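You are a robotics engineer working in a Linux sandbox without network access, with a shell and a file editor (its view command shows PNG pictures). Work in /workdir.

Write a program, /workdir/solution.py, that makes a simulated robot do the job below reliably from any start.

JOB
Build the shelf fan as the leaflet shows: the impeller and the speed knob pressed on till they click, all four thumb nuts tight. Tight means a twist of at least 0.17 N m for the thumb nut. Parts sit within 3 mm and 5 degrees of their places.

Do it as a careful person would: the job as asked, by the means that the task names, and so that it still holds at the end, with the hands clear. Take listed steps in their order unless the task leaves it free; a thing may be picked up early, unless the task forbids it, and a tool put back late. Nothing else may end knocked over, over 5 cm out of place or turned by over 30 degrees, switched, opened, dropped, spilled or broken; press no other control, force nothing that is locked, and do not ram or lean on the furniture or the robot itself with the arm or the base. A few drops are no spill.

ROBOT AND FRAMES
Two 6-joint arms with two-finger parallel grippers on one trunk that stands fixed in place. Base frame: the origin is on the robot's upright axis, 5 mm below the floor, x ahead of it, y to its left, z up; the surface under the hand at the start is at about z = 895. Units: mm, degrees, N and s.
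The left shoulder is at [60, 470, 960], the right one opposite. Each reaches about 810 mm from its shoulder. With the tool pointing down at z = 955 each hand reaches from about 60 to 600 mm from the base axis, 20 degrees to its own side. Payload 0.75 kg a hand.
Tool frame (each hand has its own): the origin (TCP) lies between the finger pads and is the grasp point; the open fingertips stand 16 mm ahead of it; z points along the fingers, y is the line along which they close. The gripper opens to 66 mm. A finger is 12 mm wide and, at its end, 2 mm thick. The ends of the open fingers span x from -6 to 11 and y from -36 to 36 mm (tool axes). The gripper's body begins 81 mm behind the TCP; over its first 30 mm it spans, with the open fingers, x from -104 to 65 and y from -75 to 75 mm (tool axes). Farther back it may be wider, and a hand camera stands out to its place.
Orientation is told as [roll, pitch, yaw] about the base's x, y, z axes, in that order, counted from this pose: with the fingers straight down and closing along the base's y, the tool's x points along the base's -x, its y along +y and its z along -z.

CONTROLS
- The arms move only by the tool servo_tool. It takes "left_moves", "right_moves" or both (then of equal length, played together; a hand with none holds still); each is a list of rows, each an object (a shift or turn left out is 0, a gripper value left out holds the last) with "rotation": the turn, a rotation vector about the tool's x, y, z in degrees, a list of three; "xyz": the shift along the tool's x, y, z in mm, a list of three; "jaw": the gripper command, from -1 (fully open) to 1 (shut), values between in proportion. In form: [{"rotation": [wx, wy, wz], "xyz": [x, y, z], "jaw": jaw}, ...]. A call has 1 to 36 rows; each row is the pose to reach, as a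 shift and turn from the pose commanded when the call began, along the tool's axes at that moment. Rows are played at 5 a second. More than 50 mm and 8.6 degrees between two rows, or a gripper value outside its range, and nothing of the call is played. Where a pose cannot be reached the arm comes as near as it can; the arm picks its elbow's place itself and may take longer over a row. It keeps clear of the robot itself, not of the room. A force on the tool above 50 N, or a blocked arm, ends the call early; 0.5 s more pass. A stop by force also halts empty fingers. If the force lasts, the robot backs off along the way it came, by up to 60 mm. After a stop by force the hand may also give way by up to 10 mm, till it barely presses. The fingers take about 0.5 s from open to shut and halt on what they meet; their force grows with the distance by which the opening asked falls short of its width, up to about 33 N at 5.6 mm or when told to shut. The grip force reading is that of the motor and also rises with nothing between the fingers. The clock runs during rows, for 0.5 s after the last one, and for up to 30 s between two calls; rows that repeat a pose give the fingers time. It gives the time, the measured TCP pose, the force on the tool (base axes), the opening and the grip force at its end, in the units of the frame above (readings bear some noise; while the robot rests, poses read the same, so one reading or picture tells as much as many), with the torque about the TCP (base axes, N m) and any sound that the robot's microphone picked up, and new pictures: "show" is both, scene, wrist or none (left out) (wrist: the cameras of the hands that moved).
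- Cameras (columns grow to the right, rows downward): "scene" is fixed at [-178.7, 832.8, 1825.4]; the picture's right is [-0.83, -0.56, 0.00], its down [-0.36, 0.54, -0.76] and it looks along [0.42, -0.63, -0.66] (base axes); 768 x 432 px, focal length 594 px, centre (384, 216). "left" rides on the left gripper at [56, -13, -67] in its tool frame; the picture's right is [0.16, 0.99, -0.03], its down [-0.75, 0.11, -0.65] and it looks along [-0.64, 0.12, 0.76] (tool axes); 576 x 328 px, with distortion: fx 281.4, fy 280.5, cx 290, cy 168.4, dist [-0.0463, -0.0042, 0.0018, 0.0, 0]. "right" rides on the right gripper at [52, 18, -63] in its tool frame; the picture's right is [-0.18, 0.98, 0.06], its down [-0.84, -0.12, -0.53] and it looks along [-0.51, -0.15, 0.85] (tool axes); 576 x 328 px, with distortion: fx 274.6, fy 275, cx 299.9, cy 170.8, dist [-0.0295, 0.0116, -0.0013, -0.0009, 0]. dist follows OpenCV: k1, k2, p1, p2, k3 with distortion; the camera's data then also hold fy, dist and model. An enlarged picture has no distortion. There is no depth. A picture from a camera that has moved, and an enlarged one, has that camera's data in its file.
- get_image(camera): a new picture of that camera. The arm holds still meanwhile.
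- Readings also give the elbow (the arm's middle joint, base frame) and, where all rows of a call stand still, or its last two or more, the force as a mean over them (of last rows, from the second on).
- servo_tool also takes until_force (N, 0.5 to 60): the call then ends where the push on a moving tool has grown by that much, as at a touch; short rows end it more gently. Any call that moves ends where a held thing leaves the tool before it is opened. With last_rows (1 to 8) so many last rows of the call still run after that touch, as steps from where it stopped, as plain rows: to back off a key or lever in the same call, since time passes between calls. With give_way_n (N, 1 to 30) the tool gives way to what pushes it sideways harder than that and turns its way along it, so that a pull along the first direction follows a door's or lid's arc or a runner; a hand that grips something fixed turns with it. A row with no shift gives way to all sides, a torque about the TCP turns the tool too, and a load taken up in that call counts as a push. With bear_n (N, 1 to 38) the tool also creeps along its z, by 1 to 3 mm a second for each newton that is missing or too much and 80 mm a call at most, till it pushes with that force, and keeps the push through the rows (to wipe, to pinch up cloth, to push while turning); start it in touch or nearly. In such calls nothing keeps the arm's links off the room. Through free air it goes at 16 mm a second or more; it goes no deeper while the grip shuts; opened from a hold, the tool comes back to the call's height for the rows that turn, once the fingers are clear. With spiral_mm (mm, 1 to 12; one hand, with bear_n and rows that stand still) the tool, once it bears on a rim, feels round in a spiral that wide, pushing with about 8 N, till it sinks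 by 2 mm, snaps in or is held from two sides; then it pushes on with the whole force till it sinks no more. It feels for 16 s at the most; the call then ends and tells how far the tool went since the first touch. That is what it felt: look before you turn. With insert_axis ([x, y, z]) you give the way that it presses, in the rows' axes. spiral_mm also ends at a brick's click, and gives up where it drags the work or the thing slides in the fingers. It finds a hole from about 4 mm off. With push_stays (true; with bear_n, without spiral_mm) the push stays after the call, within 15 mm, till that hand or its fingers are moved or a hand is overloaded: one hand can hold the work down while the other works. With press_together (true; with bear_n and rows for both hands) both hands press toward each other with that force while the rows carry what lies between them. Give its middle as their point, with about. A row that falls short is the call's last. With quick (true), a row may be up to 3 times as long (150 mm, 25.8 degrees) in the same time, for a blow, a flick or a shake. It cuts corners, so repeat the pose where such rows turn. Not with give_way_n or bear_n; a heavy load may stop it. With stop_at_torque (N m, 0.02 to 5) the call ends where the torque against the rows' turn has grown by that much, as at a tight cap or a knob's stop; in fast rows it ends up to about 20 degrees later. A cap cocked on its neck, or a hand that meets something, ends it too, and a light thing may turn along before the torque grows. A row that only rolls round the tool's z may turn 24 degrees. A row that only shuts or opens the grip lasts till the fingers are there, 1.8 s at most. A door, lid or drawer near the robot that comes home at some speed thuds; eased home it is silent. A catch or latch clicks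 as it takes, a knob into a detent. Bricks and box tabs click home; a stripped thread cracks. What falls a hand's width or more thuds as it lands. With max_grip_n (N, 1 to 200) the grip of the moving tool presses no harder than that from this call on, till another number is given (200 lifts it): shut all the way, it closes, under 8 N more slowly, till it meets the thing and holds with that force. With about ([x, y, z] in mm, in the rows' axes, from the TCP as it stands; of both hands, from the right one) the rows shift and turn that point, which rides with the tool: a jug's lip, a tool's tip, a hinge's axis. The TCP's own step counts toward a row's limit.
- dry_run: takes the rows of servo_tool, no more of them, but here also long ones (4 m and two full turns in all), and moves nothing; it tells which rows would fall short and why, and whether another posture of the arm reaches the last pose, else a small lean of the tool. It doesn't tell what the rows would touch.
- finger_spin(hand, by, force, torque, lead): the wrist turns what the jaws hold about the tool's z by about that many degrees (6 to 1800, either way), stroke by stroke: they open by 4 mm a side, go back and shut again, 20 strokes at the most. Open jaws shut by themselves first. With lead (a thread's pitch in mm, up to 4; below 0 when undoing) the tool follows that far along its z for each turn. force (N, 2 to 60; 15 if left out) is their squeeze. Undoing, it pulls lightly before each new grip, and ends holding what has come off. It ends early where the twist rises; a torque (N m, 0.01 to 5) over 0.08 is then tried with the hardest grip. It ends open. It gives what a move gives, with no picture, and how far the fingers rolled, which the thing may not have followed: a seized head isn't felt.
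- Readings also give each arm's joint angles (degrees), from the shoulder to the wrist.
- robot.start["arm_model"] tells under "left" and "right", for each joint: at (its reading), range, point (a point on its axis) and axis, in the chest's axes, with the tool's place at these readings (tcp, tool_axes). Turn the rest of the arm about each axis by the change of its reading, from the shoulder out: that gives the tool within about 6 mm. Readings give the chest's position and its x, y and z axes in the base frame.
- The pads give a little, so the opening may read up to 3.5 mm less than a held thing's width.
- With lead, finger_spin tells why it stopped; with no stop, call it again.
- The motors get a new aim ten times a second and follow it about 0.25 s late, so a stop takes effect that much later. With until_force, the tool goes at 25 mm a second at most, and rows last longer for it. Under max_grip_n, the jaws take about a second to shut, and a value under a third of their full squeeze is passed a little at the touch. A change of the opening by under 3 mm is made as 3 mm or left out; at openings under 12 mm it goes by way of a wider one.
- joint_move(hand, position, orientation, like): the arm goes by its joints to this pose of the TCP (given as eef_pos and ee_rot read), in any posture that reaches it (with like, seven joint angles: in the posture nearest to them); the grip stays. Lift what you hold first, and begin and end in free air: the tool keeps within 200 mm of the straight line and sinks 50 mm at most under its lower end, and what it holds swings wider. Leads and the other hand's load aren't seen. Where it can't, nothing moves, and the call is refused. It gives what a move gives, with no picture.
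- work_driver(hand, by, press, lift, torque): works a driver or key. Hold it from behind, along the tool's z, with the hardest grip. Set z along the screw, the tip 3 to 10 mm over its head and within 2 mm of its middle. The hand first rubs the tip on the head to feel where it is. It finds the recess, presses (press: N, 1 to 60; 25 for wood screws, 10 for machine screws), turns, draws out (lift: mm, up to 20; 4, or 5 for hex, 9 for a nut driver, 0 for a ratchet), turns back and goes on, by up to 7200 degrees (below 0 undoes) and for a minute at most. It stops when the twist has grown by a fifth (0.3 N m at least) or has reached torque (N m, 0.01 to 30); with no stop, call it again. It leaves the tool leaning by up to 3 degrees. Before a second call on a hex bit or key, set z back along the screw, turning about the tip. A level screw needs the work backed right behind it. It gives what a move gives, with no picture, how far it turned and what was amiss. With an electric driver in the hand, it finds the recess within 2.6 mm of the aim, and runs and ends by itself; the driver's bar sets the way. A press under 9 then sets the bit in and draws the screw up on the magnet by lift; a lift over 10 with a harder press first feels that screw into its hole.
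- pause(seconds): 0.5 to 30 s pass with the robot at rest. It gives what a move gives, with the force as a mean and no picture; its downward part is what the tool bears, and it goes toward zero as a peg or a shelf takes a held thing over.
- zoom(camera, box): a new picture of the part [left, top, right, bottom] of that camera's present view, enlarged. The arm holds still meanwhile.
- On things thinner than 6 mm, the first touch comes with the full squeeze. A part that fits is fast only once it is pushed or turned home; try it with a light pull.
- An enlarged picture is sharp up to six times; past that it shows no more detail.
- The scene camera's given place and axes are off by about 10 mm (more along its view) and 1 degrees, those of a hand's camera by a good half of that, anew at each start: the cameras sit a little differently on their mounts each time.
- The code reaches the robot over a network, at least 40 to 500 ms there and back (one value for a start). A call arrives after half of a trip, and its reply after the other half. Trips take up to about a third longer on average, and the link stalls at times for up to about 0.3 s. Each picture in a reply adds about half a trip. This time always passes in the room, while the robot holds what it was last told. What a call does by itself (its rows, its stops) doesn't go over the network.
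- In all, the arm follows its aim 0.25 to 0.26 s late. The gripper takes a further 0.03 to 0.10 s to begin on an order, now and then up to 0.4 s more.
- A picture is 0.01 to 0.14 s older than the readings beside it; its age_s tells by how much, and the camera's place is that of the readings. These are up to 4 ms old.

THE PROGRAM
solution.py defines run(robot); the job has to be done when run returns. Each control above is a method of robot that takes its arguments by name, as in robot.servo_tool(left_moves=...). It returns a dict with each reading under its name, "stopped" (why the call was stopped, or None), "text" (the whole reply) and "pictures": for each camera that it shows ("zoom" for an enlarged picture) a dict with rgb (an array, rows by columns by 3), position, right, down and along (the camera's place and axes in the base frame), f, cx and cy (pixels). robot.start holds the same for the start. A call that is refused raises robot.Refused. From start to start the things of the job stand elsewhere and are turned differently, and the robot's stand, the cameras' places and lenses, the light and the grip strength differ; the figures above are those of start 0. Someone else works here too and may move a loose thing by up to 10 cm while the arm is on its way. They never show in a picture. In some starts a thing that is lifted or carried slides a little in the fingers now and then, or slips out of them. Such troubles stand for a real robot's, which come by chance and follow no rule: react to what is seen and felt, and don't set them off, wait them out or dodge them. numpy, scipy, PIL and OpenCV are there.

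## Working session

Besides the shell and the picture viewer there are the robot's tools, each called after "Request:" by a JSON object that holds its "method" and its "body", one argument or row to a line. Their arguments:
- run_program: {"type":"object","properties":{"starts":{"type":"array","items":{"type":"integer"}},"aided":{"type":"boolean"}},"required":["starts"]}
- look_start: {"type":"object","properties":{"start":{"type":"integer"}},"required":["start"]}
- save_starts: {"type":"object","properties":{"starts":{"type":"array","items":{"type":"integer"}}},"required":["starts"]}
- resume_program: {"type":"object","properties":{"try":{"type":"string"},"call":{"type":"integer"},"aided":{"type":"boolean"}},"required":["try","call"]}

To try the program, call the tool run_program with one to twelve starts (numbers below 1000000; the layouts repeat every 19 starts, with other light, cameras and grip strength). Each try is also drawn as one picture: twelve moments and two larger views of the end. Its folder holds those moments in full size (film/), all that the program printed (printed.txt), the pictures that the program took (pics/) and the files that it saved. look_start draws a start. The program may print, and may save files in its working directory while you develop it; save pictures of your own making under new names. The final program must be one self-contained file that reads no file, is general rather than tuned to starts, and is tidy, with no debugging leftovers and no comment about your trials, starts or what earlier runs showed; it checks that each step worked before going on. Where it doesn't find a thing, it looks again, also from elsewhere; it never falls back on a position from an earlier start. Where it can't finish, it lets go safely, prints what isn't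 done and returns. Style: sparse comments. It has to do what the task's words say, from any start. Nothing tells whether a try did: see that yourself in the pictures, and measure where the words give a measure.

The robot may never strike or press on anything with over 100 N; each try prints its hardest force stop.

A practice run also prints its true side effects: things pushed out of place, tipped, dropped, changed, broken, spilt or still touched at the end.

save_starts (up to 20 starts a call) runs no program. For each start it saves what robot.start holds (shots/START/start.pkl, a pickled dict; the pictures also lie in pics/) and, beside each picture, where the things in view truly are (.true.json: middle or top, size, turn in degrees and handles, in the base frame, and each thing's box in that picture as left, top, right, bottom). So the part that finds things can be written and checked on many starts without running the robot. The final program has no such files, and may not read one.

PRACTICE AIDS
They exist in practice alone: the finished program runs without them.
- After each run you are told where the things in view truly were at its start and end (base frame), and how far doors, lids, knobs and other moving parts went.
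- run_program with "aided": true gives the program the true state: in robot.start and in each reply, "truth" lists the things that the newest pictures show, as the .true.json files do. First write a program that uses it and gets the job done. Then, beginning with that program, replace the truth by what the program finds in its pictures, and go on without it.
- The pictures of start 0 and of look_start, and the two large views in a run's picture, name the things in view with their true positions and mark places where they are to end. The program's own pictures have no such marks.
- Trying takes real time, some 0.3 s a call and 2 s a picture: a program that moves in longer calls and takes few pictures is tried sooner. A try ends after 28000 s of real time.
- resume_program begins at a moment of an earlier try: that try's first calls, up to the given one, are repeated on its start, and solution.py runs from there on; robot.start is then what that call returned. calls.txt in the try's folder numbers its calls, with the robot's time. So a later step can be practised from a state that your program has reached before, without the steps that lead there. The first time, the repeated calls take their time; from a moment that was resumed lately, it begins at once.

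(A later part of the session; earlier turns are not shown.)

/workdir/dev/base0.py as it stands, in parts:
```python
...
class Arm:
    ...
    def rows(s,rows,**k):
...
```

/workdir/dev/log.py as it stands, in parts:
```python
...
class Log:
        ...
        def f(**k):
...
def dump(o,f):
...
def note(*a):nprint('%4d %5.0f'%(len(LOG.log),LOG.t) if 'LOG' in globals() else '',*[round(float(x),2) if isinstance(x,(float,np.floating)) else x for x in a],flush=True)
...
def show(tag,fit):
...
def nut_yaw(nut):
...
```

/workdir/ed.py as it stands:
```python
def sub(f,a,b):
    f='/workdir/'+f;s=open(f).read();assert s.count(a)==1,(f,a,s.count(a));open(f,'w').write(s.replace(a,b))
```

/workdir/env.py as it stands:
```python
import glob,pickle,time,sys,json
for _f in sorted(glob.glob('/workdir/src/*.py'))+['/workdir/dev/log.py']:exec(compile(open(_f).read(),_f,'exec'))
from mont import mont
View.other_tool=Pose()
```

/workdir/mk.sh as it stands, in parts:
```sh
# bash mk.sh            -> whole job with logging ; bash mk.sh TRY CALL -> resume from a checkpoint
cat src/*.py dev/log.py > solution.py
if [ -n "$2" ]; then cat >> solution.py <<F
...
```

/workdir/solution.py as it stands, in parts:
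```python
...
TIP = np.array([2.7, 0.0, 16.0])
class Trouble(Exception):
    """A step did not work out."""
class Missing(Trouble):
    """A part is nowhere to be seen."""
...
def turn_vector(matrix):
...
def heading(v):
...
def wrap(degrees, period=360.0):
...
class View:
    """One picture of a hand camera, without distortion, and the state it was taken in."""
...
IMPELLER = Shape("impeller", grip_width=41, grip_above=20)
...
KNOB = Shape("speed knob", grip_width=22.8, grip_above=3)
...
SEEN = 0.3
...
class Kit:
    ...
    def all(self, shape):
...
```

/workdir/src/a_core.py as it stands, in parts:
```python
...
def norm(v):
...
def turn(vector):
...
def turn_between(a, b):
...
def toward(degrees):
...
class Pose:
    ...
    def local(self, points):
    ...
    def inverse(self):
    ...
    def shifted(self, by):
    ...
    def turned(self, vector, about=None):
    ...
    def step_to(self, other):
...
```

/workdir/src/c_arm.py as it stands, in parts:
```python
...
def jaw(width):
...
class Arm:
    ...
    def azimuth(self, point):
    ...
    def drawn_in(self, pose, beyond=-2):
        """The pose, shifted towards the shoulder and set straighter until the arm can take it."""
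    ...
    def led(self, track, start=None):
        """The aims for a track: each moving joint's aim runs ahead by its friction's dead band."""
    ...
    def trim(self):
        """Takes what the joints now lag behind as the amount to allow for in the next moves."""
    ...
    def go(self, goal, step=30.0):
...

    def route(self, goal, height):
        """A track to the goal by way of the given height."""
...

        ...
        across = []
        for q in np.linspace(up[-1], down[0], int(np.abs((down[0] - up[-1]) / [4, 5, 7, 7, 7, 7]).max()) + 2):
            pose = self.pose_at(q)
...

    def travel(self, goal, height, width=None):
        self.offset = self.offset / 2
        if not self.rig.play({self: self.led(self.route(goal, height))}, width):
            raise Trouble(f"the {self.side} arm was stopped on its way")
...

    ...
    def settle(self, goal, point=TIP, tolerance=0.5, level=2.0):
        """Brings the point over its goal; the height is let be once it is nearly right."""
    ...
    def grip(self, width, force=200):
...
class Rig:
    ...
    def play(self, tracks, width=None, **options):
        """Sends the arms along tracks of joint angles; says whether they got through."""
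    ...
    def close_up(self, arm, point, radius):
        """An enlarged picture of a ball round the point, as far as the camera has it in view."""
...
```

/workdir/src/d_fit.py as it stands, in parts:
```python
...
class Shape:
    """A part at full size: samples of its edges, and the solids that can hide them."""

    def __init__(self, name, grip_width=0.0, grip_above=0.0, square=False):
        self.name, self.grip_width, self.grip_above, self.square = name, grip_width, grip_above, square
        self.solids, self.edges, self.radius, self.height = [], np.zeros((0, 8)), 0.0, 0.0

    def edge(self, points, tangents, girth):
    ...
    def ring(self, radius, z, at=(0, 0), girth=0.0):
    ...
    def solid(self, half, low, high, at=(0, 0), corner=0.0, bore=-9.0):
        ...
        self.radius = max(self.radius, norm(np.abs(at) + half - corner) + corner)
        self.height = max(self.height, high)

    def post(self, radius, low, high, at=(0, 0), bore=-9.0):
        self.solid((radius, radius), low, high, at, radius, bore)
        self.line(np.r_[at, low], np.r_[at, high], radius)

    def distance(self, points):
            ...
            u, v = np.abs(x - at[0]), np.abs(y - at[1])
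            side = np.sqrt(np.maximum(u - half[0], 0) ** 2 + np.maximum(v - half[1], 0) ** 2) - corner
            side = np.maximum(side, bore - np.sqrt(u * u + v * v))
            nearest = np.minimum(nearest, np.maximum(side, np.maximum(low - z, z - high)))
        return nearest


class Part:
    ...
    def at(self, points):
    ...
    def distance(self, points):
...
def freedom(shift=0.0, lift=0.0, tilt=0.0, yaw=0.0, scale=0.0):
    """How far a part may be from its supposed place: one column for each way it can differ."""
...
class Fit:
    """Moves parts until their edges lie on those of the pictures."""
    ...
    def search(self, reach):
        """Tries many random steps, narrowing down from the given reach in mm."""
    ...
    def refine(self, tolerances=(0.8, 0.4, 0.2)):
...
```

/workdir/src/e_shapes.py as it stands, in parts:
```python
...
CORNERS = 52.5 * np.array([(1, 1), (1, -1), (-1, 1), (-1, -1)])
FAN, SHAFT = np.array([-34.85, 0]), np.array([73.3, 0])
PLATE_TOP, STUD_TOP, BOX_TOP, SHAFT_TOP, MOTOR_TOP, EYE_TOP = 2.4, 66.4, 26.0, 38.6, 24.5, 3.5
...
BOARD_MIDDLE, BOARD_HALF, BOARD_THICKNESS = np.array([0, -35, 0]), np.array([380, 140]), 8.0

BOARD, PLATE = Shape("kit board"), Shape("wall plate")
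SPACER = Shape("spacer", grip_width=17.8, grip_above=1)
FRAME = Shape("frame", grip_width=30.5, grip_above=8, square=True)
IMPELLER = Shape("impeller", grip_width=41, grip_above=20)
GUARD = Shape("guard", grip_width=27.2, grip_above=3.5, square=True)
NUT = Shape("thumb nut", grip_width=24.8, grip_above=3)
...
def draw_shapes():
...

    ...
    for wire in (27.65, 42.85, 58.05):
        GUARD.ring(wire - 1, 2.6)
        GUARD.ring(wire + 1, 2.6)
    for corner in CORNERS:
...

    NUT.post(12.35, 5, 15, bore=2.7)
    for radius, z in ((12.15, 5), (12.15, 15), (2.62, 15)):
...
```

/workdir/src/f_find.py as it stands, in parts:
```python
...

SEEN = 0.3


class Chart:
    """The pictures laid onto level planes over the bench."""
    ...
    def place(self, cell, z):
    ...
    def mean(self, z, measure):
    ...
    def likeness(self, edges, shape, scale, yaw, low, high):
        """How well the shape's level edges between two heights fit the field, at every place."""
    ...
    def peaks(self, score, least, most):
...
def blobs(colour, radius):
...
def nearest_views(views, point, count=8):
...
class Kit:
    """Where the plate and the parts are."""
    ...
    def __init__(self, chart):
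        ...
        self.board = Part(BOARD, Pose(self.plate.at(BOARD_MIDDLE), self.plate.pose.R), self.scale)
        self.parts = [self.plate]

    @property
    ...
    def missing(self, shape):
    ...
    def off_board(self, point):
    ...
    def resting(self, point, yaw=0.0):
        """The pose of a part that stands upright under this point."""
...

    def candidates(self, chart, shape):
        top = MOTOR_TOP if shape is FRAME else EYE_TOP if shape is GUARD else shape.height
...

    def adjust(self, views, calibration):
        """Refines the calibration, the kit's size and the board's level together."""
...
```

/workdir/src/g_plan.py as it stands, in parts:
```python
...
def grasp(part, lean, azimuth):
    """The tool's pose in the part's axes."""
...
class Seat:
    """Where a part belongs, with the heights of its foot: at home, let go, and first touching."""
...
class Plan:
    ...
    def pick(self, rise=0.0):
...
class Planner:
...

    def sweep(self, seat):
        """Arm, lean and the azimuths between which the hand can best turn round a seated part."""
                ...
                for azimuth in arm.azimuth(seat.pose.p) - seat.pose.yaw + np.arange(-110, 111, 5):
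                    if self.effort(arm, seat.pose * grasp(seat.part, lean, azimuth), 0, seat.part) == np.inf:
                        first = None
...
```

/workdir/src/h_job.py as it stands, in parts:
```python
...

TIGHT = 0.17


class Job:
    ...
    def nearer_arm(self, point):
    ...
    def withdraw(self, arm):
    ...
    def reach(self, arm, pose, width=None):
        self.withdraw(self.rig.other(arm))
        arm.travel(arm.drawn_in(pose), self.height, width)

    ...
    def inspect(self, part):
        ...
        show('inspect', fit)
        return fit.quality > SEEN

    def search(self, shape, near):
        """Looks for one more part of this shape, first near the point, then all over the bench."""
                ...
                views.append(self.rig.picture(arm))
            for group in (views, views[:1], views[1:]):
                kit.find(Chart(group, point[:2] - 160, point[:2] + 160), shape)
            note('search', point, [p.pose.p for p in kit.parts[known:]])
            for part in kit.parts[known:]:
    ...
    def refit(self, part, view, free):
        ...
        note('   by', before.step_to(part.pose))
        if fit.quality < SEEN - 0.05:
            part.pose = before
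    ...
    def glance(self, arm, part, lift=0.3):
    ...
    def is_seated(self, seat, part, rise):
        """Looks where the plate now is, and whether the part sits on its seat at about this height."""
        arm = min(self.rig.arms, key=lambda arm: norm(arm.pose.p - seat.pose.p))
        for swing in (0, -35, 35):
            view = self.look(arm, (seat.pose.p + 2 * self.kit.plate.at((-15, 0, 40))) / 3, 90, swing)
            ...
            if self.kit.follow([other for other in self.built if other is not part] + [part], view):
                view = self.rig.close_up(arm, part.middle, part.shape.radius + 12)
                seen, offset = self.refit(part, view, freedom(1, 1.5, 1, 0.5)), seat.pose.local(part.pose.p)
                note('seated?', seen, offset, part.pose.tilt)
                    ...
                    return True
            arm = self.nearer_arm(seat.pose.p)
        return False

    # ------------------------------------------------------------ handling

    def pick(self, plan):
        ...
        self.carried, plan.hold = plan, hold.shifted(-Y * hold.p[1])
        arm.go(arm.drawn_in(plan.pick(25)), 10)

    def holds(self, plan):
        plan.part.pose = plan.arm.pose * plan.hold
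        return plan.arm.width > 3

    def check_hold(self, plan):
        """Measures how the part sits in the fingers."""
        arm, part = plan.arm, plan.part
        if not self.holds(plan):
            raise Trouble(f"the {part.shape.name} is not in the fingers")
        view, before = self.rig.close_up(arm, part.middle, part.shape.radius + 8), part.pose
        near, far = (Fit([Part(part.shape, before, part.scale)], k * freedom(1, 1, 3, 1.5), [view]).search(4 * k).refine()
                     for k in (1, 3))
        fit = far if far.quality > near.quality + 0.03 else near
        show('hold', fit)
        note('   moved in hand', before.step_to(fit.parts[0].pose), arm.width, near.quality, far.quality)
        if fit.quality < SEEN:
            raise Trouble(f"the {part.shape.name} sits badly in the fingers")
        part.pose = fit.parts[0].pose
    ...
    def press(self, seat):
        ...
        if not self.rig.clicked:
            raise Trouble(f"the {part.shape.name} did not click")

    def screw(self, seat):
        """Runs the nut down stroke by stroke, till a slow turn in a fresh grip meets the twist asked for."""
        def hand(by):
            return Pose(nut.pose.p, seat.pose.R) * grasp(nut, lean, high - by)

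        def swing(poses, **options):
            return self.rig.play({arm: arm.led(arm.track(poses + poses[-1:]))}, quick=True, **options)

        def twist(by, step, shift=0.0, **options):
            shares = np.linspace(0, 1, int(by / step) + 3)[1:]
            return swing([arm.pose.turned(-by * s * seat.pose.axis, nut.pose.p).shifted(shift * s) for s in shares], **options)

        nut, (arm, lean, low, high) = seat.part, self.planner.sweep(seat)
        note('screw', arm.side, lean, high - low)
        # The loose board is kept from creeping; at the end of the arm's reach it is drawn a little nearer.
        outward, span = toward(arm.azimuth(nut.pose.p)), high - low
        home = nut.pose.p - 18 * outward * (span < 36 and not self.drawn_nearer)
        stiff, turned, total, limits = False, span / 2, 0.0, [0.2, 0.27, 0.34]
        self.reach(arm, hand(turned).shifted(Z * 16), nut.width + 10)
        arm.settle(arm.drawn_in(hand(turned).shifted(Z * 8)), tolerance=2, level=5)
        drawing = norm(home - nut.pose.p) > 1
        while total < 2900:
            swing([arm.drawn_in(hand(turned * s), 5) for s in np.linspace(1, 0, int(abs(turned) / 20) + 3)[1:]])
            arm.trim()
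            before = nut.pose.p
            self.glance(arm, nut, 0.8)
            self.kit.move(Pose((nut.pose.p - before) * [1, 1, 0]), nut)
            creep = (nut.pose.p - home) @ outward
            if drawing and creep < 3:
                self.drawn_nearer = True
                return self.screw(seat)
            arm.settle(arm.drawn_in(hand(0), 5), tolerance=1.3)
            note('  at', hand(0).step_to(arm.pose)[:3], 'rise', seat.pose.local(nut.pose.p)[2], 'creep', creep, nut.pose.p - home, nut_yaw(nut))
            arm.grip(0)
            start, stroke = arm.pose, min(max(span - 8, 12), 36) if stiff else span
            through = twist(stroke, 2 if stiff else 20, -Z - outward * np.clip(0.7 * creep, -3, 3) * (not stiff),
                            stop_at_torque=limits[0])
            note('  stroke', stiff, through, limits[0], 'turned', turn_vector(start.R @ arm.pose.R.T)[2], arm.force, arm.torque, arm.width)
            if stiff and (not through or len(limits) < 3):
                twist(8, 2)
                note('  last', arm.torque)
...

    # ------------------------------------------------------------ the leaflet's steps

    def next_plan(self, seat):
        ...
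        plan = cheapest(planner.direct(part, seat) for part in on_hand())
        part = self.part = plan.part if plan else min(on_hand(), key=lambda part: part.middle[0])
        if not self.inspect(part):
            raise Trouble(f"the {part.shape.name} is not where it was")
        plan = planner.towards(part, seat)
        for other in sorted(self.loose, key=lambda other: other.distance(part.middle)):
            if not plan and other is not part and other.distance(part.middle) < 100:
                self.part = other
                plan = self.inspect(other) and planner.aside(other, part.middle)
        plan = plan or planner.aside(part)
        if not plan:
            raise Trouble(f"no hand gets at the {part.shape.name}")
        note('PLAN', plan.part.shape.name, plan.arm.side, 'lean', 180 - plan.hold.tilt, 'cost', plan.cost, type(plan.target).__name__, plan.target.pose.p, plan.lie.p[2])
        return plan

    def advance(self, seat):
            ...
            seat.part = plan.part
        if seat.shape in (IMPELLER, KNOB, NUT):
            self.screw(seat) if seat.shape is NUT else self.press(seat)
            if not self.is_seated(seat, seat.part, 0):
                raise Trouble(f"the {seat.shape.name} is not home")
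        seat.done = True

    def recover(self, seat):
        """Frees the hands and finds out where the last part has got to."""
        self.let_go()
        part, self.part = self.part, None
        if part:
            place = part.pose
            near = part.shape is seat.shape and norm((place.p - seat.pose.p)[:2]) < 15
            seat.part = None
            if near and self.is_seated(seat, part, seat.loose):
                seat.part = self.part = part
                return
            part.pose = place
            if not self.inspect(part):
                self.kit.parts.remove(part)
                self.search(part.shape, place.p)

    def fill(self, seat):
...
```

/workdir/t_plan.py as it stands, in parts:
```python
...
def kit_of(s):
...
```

```bash
cd /workdir && cp -r src src_022 && python - <<'E'
from ed import sub
# shapes
sub('src/d_fit.py','''square=False):
        self.name, self.grip_width, self.grip_above, self.square = name, grip_width, grip_above, square
''','''square=False, seen=0.44):
        self.name, self.grip_width, self.grip_above, self.square, self.seen = name, grip_width, grip_above, square, seen
''')
sub('src/d_fit.py','''            side = np.sqrt(np.maximum(u - half[0], 0) ** 2 + np.maximum(v - half[1], 0) ** 2) - corner
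            side = np.maximum(side, bore - np.sqrt(u * u + v * v))
''','''            a, b = u - half[0], v - half[1]
            side = np.where((a > 0) & (b > 0), np.sqrt(a * a + b * b), np.maximum(a, b)) - corner
            side = np.maximum(side, bore - np.sqrt(u * u + v * v))
''')
sub('src/e_shapes.py','grip_width=41, grip_above=20)','grip_width=41, grip_above=20, seen=0.35)')
sub('src/e_shapes.py','Shape("wall plate")','Shape("wall plate", seen=0.35)')
sub('src/e_shapes.py','''        GUARD.ring(wire - 1, 2.6)
''','''        GUARD.solid((wire + 0.2, wire + 0.2), 2.4, 2.8, corner=wire + 0.2, bore=wire - 0.2)
        GUARD.ring(wire - 1, 2.6)
''')
# finding
sub('src/f_find.py','''SEEN = 0.3


class Chart''','''class Chart''')
sub('src/f_find.py','''        self.parts = [self.plate]
''','''        self.parts, self.failures = [self.plate], []
''')
s=open('src/f_find.py').read()
a=s.index('    def candidates(');b=s.index('    def adjust(')
s=s[:a]+'''    def candidates(self, chart, shape, rise):
        """Where parts of this shape may stand, this high over the board or the bench."""
        top = MOTOR_TOP if shape is FRAME else EYE_TOP if shape is GUARD else shape.height
        level = self.board.pose.p[2] + (top - 1) * self.scale + rise
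        if shape in self.COLOURS:
            colour = chart.mean(level - 5, self.COLOURS[shape])
            rims = [chart.likeness(chart.edges(level - drop), shape, self.scale, 0, top - 2, top + 2)
                    for drop in (0, BOARD_THICKNESS * self.scale)]
            score = blobs(colour, shape.radius) + np.maximum(*rims) * cv2.GaussianBlur(colour, (0, 0), 3)
            return [self.resting(chart.place(cell, level)) for cell in chart.peaks(score, 0.2, 14)]
        edges, yaws = chart.edges(level), np.arange(0, 90, 2.5) if shape.square else [0]
        scores = np.array([chart.likeness(edges, shape, self.scale, yaw, top - 3, top + 3) for yaw in yaws])
        if shape is not GUARD:
            scores += 2 * blobs(chart.mean(level - 5, warm), 15 if shape is FRAME else 50)
        if shape is FRAME:
            edges = chart.edges(level + (FRAME.height - top + 1) * self.scale)
            scores += [3 * chart.likeness(edges, shape, self.scale, yaw, 35, 40) for yaw in yaws]
        return [self.resting(chart.place(cell, level), yaws[scores[:, cell[0], cell[1]].argmax()])
                for cell in chart.peaks(scores.max(0), 0.2, 3)]

    def gap(self, part, others):
        """How far the part is from the nearest thing that could bear it; below zero if it is in something."""
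        outline = part.at(part.shape.edges[:, :3])
        gaps = [self.board.pose.local(outline)[:, 2].min() + BOARD_THICKNESS * self.scale]
        for other in others + [self.board]:
            twin = other.shape is part.shape and norm(other.middle - part.middle) < part.shape.radius
            gaps.append(-99 if twin else other.distance(outline).min())
        return min(gaps)

    def given_up(self, part):
        return sum(norm(part.middle - place) < 12 for place in self.failures) > 2

    def find(self, chart, shape, rise=0):
        """Adds what the chart shows of the missing parts of this shape."""
        for pose in self.candidates(chart, shape, rise):
            part = Part(shape, pose.shifted(Z * rise), self.scale)
            if self.missing(shape) and (abs(self.gap(part, self.parts)) < 9 or shape not in self.COLOURS):
                fit = self.locate(part, nearest_views(chart.views, part.middle, 6))
                if fit.quality > 0.33 and not self.given_up(part):
                    self.parts.append(part)

    def locate(self, part, views):
        """Fits a loose part near its supposed place: standing, or else tilted or lying."""
        def attempt(pose, free):
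            fit = Fit([Part(shape, pose, self.scale)], free, views, others).search(5).refine()
            fit.quality *= -3.5 < self.gap(fit.parts[0], others) < 8
            return fit

        shape, others, middle = part.shape, [p for p in self.parts if p is not part], part.middle
        standing, beyond = self.resting(middle, part.pose.yaw), self.off_board(middle)
        best = attempt(standing, freedom(2, 0.3, 0.2, 1))
        if abs(beyond) < 14:
            other_level = standing.shifted(Z * np.sign(beyond) * BOARD_THICKNESS * self.scale)
            best = max(best, attempt(other_level, freedom(2, 0.3, 0.2, 1)), key=lambda fit: fit.quality)
        axes = [part.pose.axis]
        if best.quality < shape.seen + 0.05:
            tilts = (35, 90, 170) if shape in self.COLOURS else (12, 25)
            axes += [turn(toward(a) * tilt)[:, 2] for tilt in tilts for a in range(0, 360, 45 if tilt < 100 else 180)]
        least = best.quality + 0.04
        for axis in axes:
            R = turn_between(standing.axis, axis) @ standing.R
            fit = attempt(Pose(middle - R[:, 2] * shape.height * self.scale / 2, R),
                          freedom(1.5, 2, *[110 / shape.radius] * 2))
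            if fit.quality > least:
                best, least = fit, fit.quality
        part.pose = best.parts[0].pose
        if shape is SPACER and part.pose.tilt > 90:
            part.pose = part.pose.turned(180 * part.pose.R[:, 0], part.middle)
        return best

    def move(self, change, moved=None):
        """Moves the board with all that is on it."""
        for part in [p for p in self.parts if p is not moved and self.off_board(p.pose.p) < 0] + [self.board]:
            part.pose = change * part.pose

    def follow(self, built, view):
        """Finds the plate and the parts built on it again; says whether the picture shows them."""
        def attempt(reach, shift=0):
            free = freedom(0.35 * reach, 0.4, 0, 0.12 * reach)
            copies = [Part(part.shape, part.pose.shifted(shift), part.scale) for part in built]
            swings = [np.radians(np.cross(free[3:6].T, part.pose.p - self.plate.pose.p)).T for part in built]
            together = np.vstack([free + np.pad(swing, ((0, 4), (0, 0))) for swing in swings])
            return Fit(copies, together, [view], copies).search(reach).refine()

        fit = max(map(attempt, (4, 14)), key=lambda fit: fit.quality)
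        if fit.quality < PLATE.seen:
            fit = max((attempt(14, 20 * toward(a)) for a in range(0, 360, 45)), key=lambda fit: fit.quality)
        show('group', fit)
        if fit.quality > PLATE.seen:
            note('   plate by', self.plate.pose.step_to(fit.parts[0].pose)[[0, 1, 2, 5]])
            self.move(fit.parts[0].pose * self.plate.pose.inverse())
            Fit([self.plate], freedom(0.3, 0.1, 0, 0.15), [view], built).refine()
        return fit.quality > PLATE.seen

'''+s[b:]
open('src/f_find.py','w').write(s)
E
cat t_find.py; cat prep.py; ls sv
```

```text
exec(open('env.py').read())
for f in sys.argv[1:]:
    D=load(f);t=time.time();c=Chart(D['views']);kit=Kit(c);t1=time.time()
    for s in Kit.CONTENTS:kit.find(c,s)
    tp=[t for t in D['T'] if t['name']=='wall plate'][0];M=kit.plate.pose*Pose(tp['centre'][:2]+tp['foot_top_z'][:1],turn(Z*tp['yaw'])).inverse()
    out=[]
    for p in kit.parts[1:]:
        e=min(norm(M(t['centre'])-p.middle) for t in D['T'] if t['name'].endswith(p.shape.name));out.append('%s %.2f/%d%s'%(p.shape.name[-3:],*p.q,(' ERR%.0f'%e if e>3.5 else '')+(' T%.0f'%p.pose.tilt if p.pose.tilt>3 else '')))
    print(f[3:-4],'%.3f %.0f+%.0fs'%(kit.scale*210/tp['size'][0],t1-t,time.time()-t1),', '.join(out),'MISSING',[s.name for s in Kit.CONTENTS if kit.missing(s)])
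exec(open('env.py').read())
for f in sys.argv[1:]:
    D=load(f);rig=D['rig']
    for a in rig.arms:a.calibration*=0
    for v in D['views']:v.place()
    cal=Calibration(rig.arms);P=cal.fit(D['views']);D['cal']=cal;D['P']=P;D.pop('shots',0)
    st=f.split('start')[1].split('/')[0];dump(D,f'sv/{st}.pkl');print(st,len(P),np.sqrt(np.diag(np.linalg.inv(cal.prior)))[[10,11,12,26,27,28]])
0.pkl
18.pkl
19.pkl
20.pkl
21.pkl
22.pkl
23.pkl
24.pkl
25.pkl
26.pkl
27.pkl
28.pkl
5.pkl
7.pkl
```

```bash
cd /workdir && python - <<'E'
s=open('t_find.py').read()
s=s.replace("for f in sys","_l=Kit.locate\ndef loc(k,p,v):\n    f=_l(k,p,v);p.q=(f.quality,f.evidence);return f\nKit.locate=loc\nfor f in sys",1)
s=s.replace("out.append('%s %.2f/%d%s'","(e>3.5 or p.pose.tilt>3 or p.q[0]<.45) and out.append('%s %.2f/%d%s'")
open('t_find.py','w').write(s)
E
(OMP_NUM_THREADS=1 python t_find.py sv/{0,18,19,20,21,22,23}.pkl > /tmp/a.txt 2>&1 & OMP_NUM_THREADS=1 python t_find.py sv/{24,25,26,27,28,5,7}.pkl > /tmp/b.txt 2>&1; wait); cat /tmp/a.txt /tmp/b.txt
```

```text
0 1.001 9+18s cer 0.60/68 T28 MISSING ['impeller']
18 0.994 9+18s cer 0.37/53 MISSING ['impeller', 'spacer']
19 1.001 9+19s cer 0.52/65 T32 MISSING ['impeller']
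20 0.996 9+11s cer 0.61/23 ERR4 MISSING ['impeller']
21 0.999 9+16s  MISSING ['impeller']
22 1.000 10+17s  MISSING ['impeller']
23 1.004 9+17s cer 0.67/34 ERR5, cer 0.56/14 ERR4, nut 0.69/14 T4 MISSING ['impeller']
24 0.995 9+19s cer 0.44/46 T89 MISSING ['impeller']
25 0.999 9+16s cer 0.45/33 MISSING ['impeller']
26 1.001 9+16s  MISSING ['impeller']
27 0.997 9+16s  MISSING ['impeller']
28 0.995 9+20s  MISSING ['impeller']
5 0.995 10+24s cer 0.38/35 T88 MISSING ['impeller']
7 1.001 9+16s  MISSING ['impeller']
```

```bash
cd /workdir && python - <<'E'
from ed import sub
sub('src/d_fit.py','''        self.solids, self.edges, self.radius, self.height = [], np.zeros((0, 8)), 0.0, 0.0
''','''        self.solids, self.edges, self.hull = [], np.zeros((0, 8)), np.zeros((0, 3))
        self.radius = self.height = 0.0
''')
sub('src/d_fit.py','''        self.height = max(self.height, high)
''','''        self.height = max(self.height, high)
        out = toward(np.arange(7.5, 360, 15))
        rim = np.sign(out) * np.r_[np.array(half) - corner, 0] + corner * out
        self.hull = np.vstack([self.hull, rim + np.r_[at, low], rim + np.r_[at, high]])
''')
sub('src/f_find.py','outline = part.at(part.shape.edges[:, :3])','outline = part.at(np.vstack([part.shape.hull, part.shape.edges[:, :3]]))')
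sub('src/e_shapes.py','''    NUT.post(12.35''','''    NUT.solid((6.8, 6.8), 0, 5, corner=6.8, bore=2.7)
    NUT.post(12.35''')
E
(OMP_NUM_THREADS=1 python t_find.py sv/{0,18,19,20,21,22,23}.pkl > /tmp/a.txt 2>&1 & OMP_NUM_THREADS=1 python t_find.py sv/{24,25,26,27,28,5,7}.pkl > /tmp/b.txt 2>&1; wait); cat /tmp/a.txt /tmp/b.txt
```

```text
0 1.001 9+12s cer 0.60/68 T28 MISSING []
18 0.994 9+12s cer 0.37/53 MISSING ['spacer']
19 1.001 9+12s ler 0.44/49, cer 0.52/65 T32 MISSING []
20 0.996 9+10s cer 0.61/23 ERR4 MISSING []
21 0.999 9+10s  MISSING []
22 1.000 9+10s  MISSING []
23 1.004 9+13s cer 0.67/34 ERR5, cer 0.56/14 ERR4, nut 0.69/14 T4 MISSING []
24 0.995 9+12s cer 0.44/46 T89 MISSING []
25 0.999 9+10s cer 0.45/33 MISSING []
26 1.001 8+10s  MISSING []
27 0.997 9+10s  MISSING []
28 0.995 9+12s  MISSING []
5 0.995 10+17s cer 0.38/35 T88 MISSING []
7 1.001 9+11s  MISSING []
```

```bash
cd /workdir && python - <<'E'
from ed import sub
J='src/h_job.py'
sub(J,'TIGHT = 0.17\n','TWIST = 0.2  # N m; a nut is tight from 0.17\n')
sub(J,'''        arm.travel(arm.drawn_in(pose), self.height, width)''','''        arm.travel(arm.drawn_in(pose), self.height, width, 0.4 if self.carried else 1.0)''')
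sub(J,'''        return fit.quality > SEEN

    def search''','''        keep('inspect', self, views, part, middle)
        return fit.quality > part.shape.seen

    def search''')
sub(J,'''            for group in (views, views[:1], views[1:]):
                kit.find(Chart(group, point[:2] - 160, point[:2] + 160), shape)
''','''            keep('search', self, views, shape, point)
            for group in (views, views[:1], views[1:]):
                for rise in (0, 24, 54):
                    kit.find(Chart(group, point[:2] - 160, point[:2] + 160), shape, rise)
''')
sub(J,'if fit.quality < SEEN - 0.05:','if fit.quality < part.shape.seen:')
sub(J,'''        arm = min(self.rig.arms, key=lambda arm: norm(arm.pose.p - seat.pose.p))
        for swing''','''        arm, found = min(self.rig.arms, key=lambda arm: norm(arm.pose.p - seat.pose.p)), False
        for swing''')
sub(J,'''                view = self.rig.close_up(arm, part.middle, part.shape.radius + 12)
''','''                view, found = self.rig.close_up(arm, part.middle, part.shape.radius + 12), True
''')
sub(J,'''            arm = self.nearer_arm(seat.pose.p)
        return False
''','''            arm = self.nearer_arm(seat.pose.p)
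        if not found:
            raise Trouble("the wall plate is not where it was")
        return False
''')
sub(J,'''        arm.go(arm.drawn_in(plan.pick(25)), 10)

    def holds(self, plan):
        plan.part.pose = plan.arm.pose * plan.hold
        return plan.arm.width > 3

    def check_hold(self, plan):
        """Measures how the part sits in the fingers."""
        arm, part = plan.arm, plan.part
        if not self.holds(plan):
            raise Trouble(f"the {part.shape.name} is not in the fingers")
''','''        arm.go(arm.drawn_in(plan.pick(25)), 10)
        self.feel_hold(plan)

    def holds(self, plan):
        plan.part.pose = plan.arm.pose * plan.hold
        return plan.arm.width > 3

    def feel_hold(self, plan):
        if not self.holds(plan):
            raise Trouble(f"the {plan.part.shape.name} is not in the fingers")

    def check_hold(self, plan):
        """Measures how the part sits in the fingers."""
        arm, part = plan.arm, plan.part
        self.feel_hold(plan)
''')
sub(J,'        if fit.quality < SEEN:\n','        if fit.quality < part.shape.seen:\n')
s=open(J).read()
a=s.index('    def screw(');b=s.index("    # ------------------------------------------------------------ the leaflet's")
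s=s[:a]+'''    def screw(self, seat):
        """Runs the nut down stroke by stroke; says whether a slow turn in a fresh grip met the twist asked for."""
        def hand(by, lift=0.0):
            return arm.drawn_in(Pose(nut.pose.p + Z * lift, seat.pose.R) * grasp(nut, lean, high - by), 5)

        def swing(poses, offset, **options):
            arm.offset = offset
            return self.rig.play({arm: arm.led(arm.track(poses + poses[-1:]))}, quick=True, **options)

        def twist(by, step, shift=0.0, **options):
            shares = np.linspace(0, 1, int(by / step) + 3)[1:]
            return swing([arm.pose.turned(-by * s * seat.pose.axis, nut.pose.p).shifted(shift * s) for s in shares],
                         forth, **options)

        nut, (arm, lean, low, high) = seat.part, self.planner.sweep(seat, 13)
        note('screw', arm.side, lean, high - low)
        # The loose board is kept from creeping; at the end of the arm's reach it is drawn a little nearer.
        outward, span = toward(arm.azimuth(nut.pose.p)), high - low
        drawing = span < 36 and not self.drawn_nearer
        home = nut.pose.p - 18 * outward * drawing
        # What the joints lag behind in the swings is learnt from stroke to stroke.
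        back, forth = np.zeros((2, 6))
        turned, total, slow, firm = span / 2, 0.0, 0, 0
        self.reach(arm, hand(turned, 16), nut.width + 13)
        arm.settle(hand(turned, 8), tolerance=2, level=5)
        while total < 2900 and firm < 2 and (slow or not firm):
            shares = np.linspace(1, 0, int(abs(turned) / 20) + 3)[1:]
            swing([hand(turned * s, 8 * s * (1 - s)) for s in shares], back)
            back = back + 0.6 * arm.strain
            arm.trim()
            before = nut.pose.p
            self.glance(arm, nut, 0.8)
            self.kit.move(Pose((nut.pose.p - before) * [1, 1, 0]), nut)
            creep = (nut.pose.p - home) @ outward
            if drawing and creep < 3:
                self.drawn_nearer = True
                return self.screw(seat)
            arm.settle(hand(0), tolerance=1.4)
            note('  at', hand(0).step_to(arm.pose)[:3], 'rise', seat.pose.local(nut.pose.p)[2], 'creep', creep, nut.pose.p - home, nut_yaw(nut))
            arm.grip(0)
            start, stroke = arm.pose, np.clip(span - 8, 12, 36) if slow else span
            through = twist(stroke, 2 if slow else 20, -Z - outward * np.clip(0.5 * creep, -3, 3) * (not slow),
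                            stop_at_torque=TWIST if slow else 0.7 * TWIST)
            note('  stroke', slow, through, 'turned', turn_vector(start.R @ arm.pose.R.T)[2], arm.force, arm.torque, arm.width)
            if slow and not through and arm.width > 3:
                twist(8, 2)
                firm += 1
                note('  last', arm.torque)
            turned = wrap(heading(start.R[:, 1]) - heading(arm.pose.R[:, 1]) - stroke / 2) + stroke / 2
            held = arm.pose(TIP)
            arm.grip(nut.width + 13)
            note('  spring', arm.pose(TIP) - held, forth, back)
            forth = forth + 0.5 * arm.strain * (through and not slow)
            slow, total = max(slow - 1, 0) if through else 3, total + max(turned, 20)
        arm.go(arm.drawn_in(arm.pose.shifted(Z * 25)), 10)
        return firm > 0

'''+s[b:]
open(J,'w').write(s)
sub(J,'''        if seat.shape in (IMPELLER, KNOB, NUT):
            self.screw(seat) if seat.shape is NUT else self.press(seat)
            if not self.is_seated(seat, seat.part, 0):
                raise Trouble(f"the {seat.shape.name} is not home")
''','''        if seat.shape in (IMPELLER, KNOB, NUT):
            fast = self.screw(seat) if seat.shape is NUT else self.press(seat)
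            if not self.is_seated(seat, seat.part, 0):
                raise Trouble(f"the {seat.shape.name} is not home")
            if not fast:
                print("A thumb nut is home, but the pads slipped before its twist could be measured.")
''')
sub(J,'''            raise Trouble(f"the {part.shape.name} did not click")
''','''            raise Trouble(f"the {part.shape.name} did not click")
        return True
''')
sub(J,'''        part, self.part = self.part, None
        if part:
            place = part.pose
            near = part.shape is seat.shape and norm((place.p - seat.pose.p)[:2]) < 15
            seat.part = None
            if near and self.is_seated(seat, part, seat.loose):
                seat.part = self.part = part
                return
            part.pose = place
            if not self.inspect(part):
                self.kit.parts.remove(part)
                self.search(part.shape, place.p)
''','''        part = self.part
        if not part:
            return
        place, offset = part.pose, seat.pose.local(part.pose.p)
        if part.shape is seat.shape and norm(offset[:2]) < 15:
            if self.is_seated(seat, part, np.clip(offset[2], 0, seat.loose) if seat.part else seat.loose):
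                seat.part = part
                return
        part.pose, seat.part, self.part = place, None, None
        self.kit.failures.append(part.middle)
        if self.kit.given_up(part) or not self.inspect(part):
            self.kit.parts.remove(part)
            self.search(part.shape, place.p)
''')
A='src/c_arm.py'
sub(A,'def route(self, goal, height):','def route(self, goal, height, pace):')
sub(A,'/ [4, 5, 7, 7, 7, 7]).max()) + 2):','/ [4, 5, 7, 7, 7, 7]).max() / pace) + 2):')
sub(A,'def travel(self, goal, height, width=None):','def travel(self, goal, height, width=None, pace=1.0):')
sub(A,'self.route(goal, height))','self.route(goal, height, pace))')
sub('src/g_plan.py','def sweep(self, seat):','def sweep(self, seat, spare=8):')
sub('src/g_plan.py','grasp(seat.part, lean, azimuth), 0, seat.part) ==','grasp(seat.part, lean, azimuth), 0, seat.part, spare) ==')
open('dev/log.py','a').write('''
_vi=View.__init__
def _vinit(s,*a):
    _vi(s,*a);s.truth=LOG.truth if 'LOG' in globals() else []
View.__init__=_vinit
KEEP=[0]
def keep(tag,job,views,what,point):
    if 'LOG' not in globals():return
    name=(what.shape if tag=='inspect' else what).name
    T={tuple(t['centre'])+(t['tilt'],) for v in views for t in v.truth if t['name'].endswith(name) and all(norm(p.middle-t['centre'])>9 for p in job.kit.parts if p is not what and p.shape.name==name)}
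    if T and (KEEP[0] or tag=='search'):note('   true',sorted(T))
    if tag=='search' or KEEP[0]:
        h=job.planner.hands;job.planner.hands={};dump((job,views,what,point),'%s_%d.pkl'%(tag,len(LOG.log)));job.planner.hands=h
    KEEP[0]=max(0,KEEP[0]-1)
''')
open('dev/drop.py','w').write('''
# practice only: let parts go in mid-carry, to exercise the recovery
DROPS={}
_rng=np.random.default_rng()
_put=Job.put;_reach=Job.reach
def put(job,plan):
    n=sum(s.done for s in job.seats);want=WANT.get(plan.part.shape.name,0)
    job.drop=DROPS.get(n,0)<want and (plan.depth>0 or _rng.random()<0.25)
    if job.drop:DROPS[n]=DROPS.get(n,0)+1
    return _put(job,plan)
def reach(job,arm,pose,width=None):
    if not getattr(job,'drop',False):return _reach(job,arm,pose,width)
    job.drop=False;job.withdraw(job.rig.other(arm))
    track=arm.led(arm.route(arm.drawn_in(pose),job.height,0.4));k=int(len(track)*_rng.uniform(0.25,0.85))+2
    if k>30:job.rig.play({arm:track[:k-20]});track=track[k-20:];k=20
    servo=job.rig.servo
    def s(rows,**o):
        rows[arm][-1]['jaw']=jaw(arm.width+7);return servo(rows,**o)
    job.rig.servo=s;job.rig.play({arm:track[:k]});del job.rig.servo
    KEEP[0]=3
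    note('DROP',job.carried.part.shape.name,(arm.pose*job.carried.hold).p,'plate',job.kit.plate.pose.local((arm.pose*job.carried.hold).p))
    raise Trouble('dropped for practice')
Job.put=put;Job.reach=reach
_fill=Job.fill
def fill(job,seat):
    job.deadline=LOG.t+SEAT_LIMIT
    try:_fill(job,seat)
    except Trouble as e:
        note('GAVE UP',e)
        if seat.shape not in Kit.COLOURS:raise
        job.deadline=1e9;job.let_go();seat.done=True
        if job.part in job.kit.parts:job.kit.parts.remove(job.part)
        job.part=None
_face=Job.face
def face(job,*a,**k):
    if LOG.t>getattr(job,'deadline',1e9):raise Missing('seat time limit')
    return _face(job,*a,**k)
Job.fill=fill;Job.face=face
_seated=Job.is_seated
Job.screw=lambda job,seat:True
Job.is_seated=lambda job,seat,part,rise:True if seat.shape is NUT and rise==0 else _seated(job,seat,part,rise)
''')
E
grep -n "SEEN" src/*.py; bash mk.sh; cat dev/drop.py >> solution.py; echo "WANT={'spacer':1,'thumb nut':1,'speed knob':2};SEAT_LIMIT=260;LIMIT=2300" >> solution.py; python -c "import solution"; python -m pyflakes solution.py; cat t_sweep.py; python t_sweep.py 5 9 14 15 2>&1 | tail
```

```text
import sys
args=sys.argv[1:];sys.argv=sys.argv[:1]
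exec(open('t_plan.py').read())
for n in map(int,args):
  kit=kit_of(n);P=Planner(rig,kit);pl=kit.plate
  kit.parts=[pl]+[Part(s,Pose(pl.at(np.r_[FAN,z]),pl.pose.R),kit.scale) for s,z in((FRAME,14.4),(GUARD,52.4))]
  for at in sorted(FAN + CORNERS, key=lambda at: -kit.plate.at(np.r_[at, 0])[0])[:1]:
    seat=Seat(pl,NUT,at,55.9,60.9,STUD_TOP);nut=Part(NUT,seat.pose,kit.scale);print(n,seat.pose.p)
    for arm in rig.arms:
      for lean in (43,46,49,52):
        LEANS=(60,)
        T=[seat.pose*grasp(nut,lean,arm.azimuth(seat.pose.p)-seat.pose.yaw+s) for s in range(-50,51,10)]
        if arm.stretch(T[5])<596:print(arm.side,lean,' '.join('%d/%d'%(arm.stretch(t),P.clearance(arm,t,nut)) for t in T))
left 52 644/-4 621/-1 601/-1 586/-2 577/1 574/0 577/-2 586/-1 601/-1 621/-4 644/4
right 52 661/5 638/5 619/1 604/3 595/4 591/4 595/4 604/4 619/4 638/4 661/4
15 [593.67  21.62 944.04]
left 43 633/5 613/5 597/5 584/5 577/5 574/5 577/5 584/5 597/3 613/5 633/6
left 46 627/5 606/5 589/5 575/5 567/5 564/5 567/5 575/1 589/-1 606/5 627/6
left 49 622/5 600/5 581/5 567/5 558/5 555/5 558/5 567/-1 581/-3 600/1 622/1
left 52 617/5 593/5 574/5 559/5 549/5 546/5 549/5 559/-4 574/-3 593/-1 617/0
right 46 655/5 634/5 616/6 603/7 595/7 592/8 595/7 603/7 616/6 634/5 655/5
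right 49 649/5 627/5 609/6 594/7 586/7 583/8 586/7 594/7 609/6 627/5 649/5
right 52 644/5 621/0 601/2 586/6 577/7 574/7 577/7 586/6 601/6 621/5 644/0
python3.13: No module named pyflakes
```

```bash
cd /workdir && cat > t_sweep.py <<'E'
import sys
args=sys.argv[1:];sys.argv=sys.argv[:1]
exec(open('t_plan.py').read())
for n in map(int,args):
  kit=kit_of(n);P=Planner(rig,kit);pl=kit.plate
  kit.parts=[pl]+[Part(s,Pose(pl.at(np.r_[FAN,z]),pl.pose.R),kit.scale) for s,z in((FRAME,14.4),(GUARD,52.4))];o=[]
  for at in sorted(FAN + CORNERS, key=lambda at: -kit.plate.at(np.r_[at, 0])[0]):
    seat=Seat(pl,NUT,at,55.9,60.9,STUD_TOP);seat.part=nut=Part(NUT,seat.pose,kit.scale);kit.parts.append(nut)
    o.append('/'.join('%s%d:%d'%(a.side[0],l,h-w) for a,l,w,h in (P.sweep(seat,s) for s in (8,13))))
  print(n,o)
E
(python t_sweep.py 0 1 2 3 4 5 6 7 8 9 > /tmp/a.txt 2>&1 & python t_sweep.py 10 11 12 13 14 15 16 17 18 >/tmp/b.txt 2>&1; wait); cat /tmp/a.txt /tmp/b.txt
```

```text
0 ['l34:120/l34:120', 'l43:80/l43:80', 'l0:220/l0:220', 'l26:120/l26:120']
1 ['l34:110/l34:110', 'l0:220/l0:220', 'l6:140/l6:140', 'l0:220/l0:220']
2 ['r46:100/r46:100', 'r22:130/r22:130', 'r26:120/r26:120', 'r0:220/r0:220']
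3 ['r49:89/r49:89', 'l43:100/l43:100', 'r22:120/r22:120', 'l17:120/l17:120']
4 ['l6:190/l6:190', 'l34:110/l34:110', 'l0:220/l0:220', 'l6:160/l6:160']
5 ['l43:50/l43:50', 'r49:80/r49:80', 'l34:120/l34:120', 'r34:120/r34:120']
6 ['l34:110/l34:110', 'l6:140/l6:140', 'l6:180/l6:180', 'l0:220/l0:220']
7 ['r34:100/r34:100', 'r12:140/r12:140', 'r6:140/r6:140', 'r0:220/r0:220']
8 ['r34:109/r34:109', 'l40:80/l40:80', 'r0:220/r0:220', 'l30:120/l30:120']
9 ['r43:100/r43:100', 'l46:59/l46:59', 'r12:150/r12:150', 'r37:110/r37:110']
10 ['r46:100/r46:100', 'r26:120/r26:120', 'r17:130/r17:130', 'r0:220/r0:220']
11 ['r49:100/r49:100', 'l43:70/l43:70', 'r22:130/r22:130', 'l30:120/l30:120']
12 ['l40:100/l40:100', 'l17:130/l17:130', 'l17:130/l17:130', 'l0:220/l0:220']
13 ['r34:100/r34:100', 'r46:80/r46:80', 'r0:220/r0:220', 'r26:120/r26:120']
14 ['l49:39/l49:39', 'l43:90/l43:90', 'l40:90/l40:90', 'l17:120/l17:120']
15 ['l43:50/l43:50', 'r46:100/r46:100', 'l30:110/l30:110', 'r17:130/r17:130']
16 ['r46:100/r46:100', 'r22:120/r22:120', 'r17:120/r17:120', 'r0:220/r0:220']
17 ['l43:90/l43:90', 'r37:100/r37:100', 'l22:130/l22:130', 'r17:140/r17:140']
18 ['l43:70/l43:70', 'r49:90/r49:90', 'l30:120/l30:120', 'r30:120/r30:120']
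```

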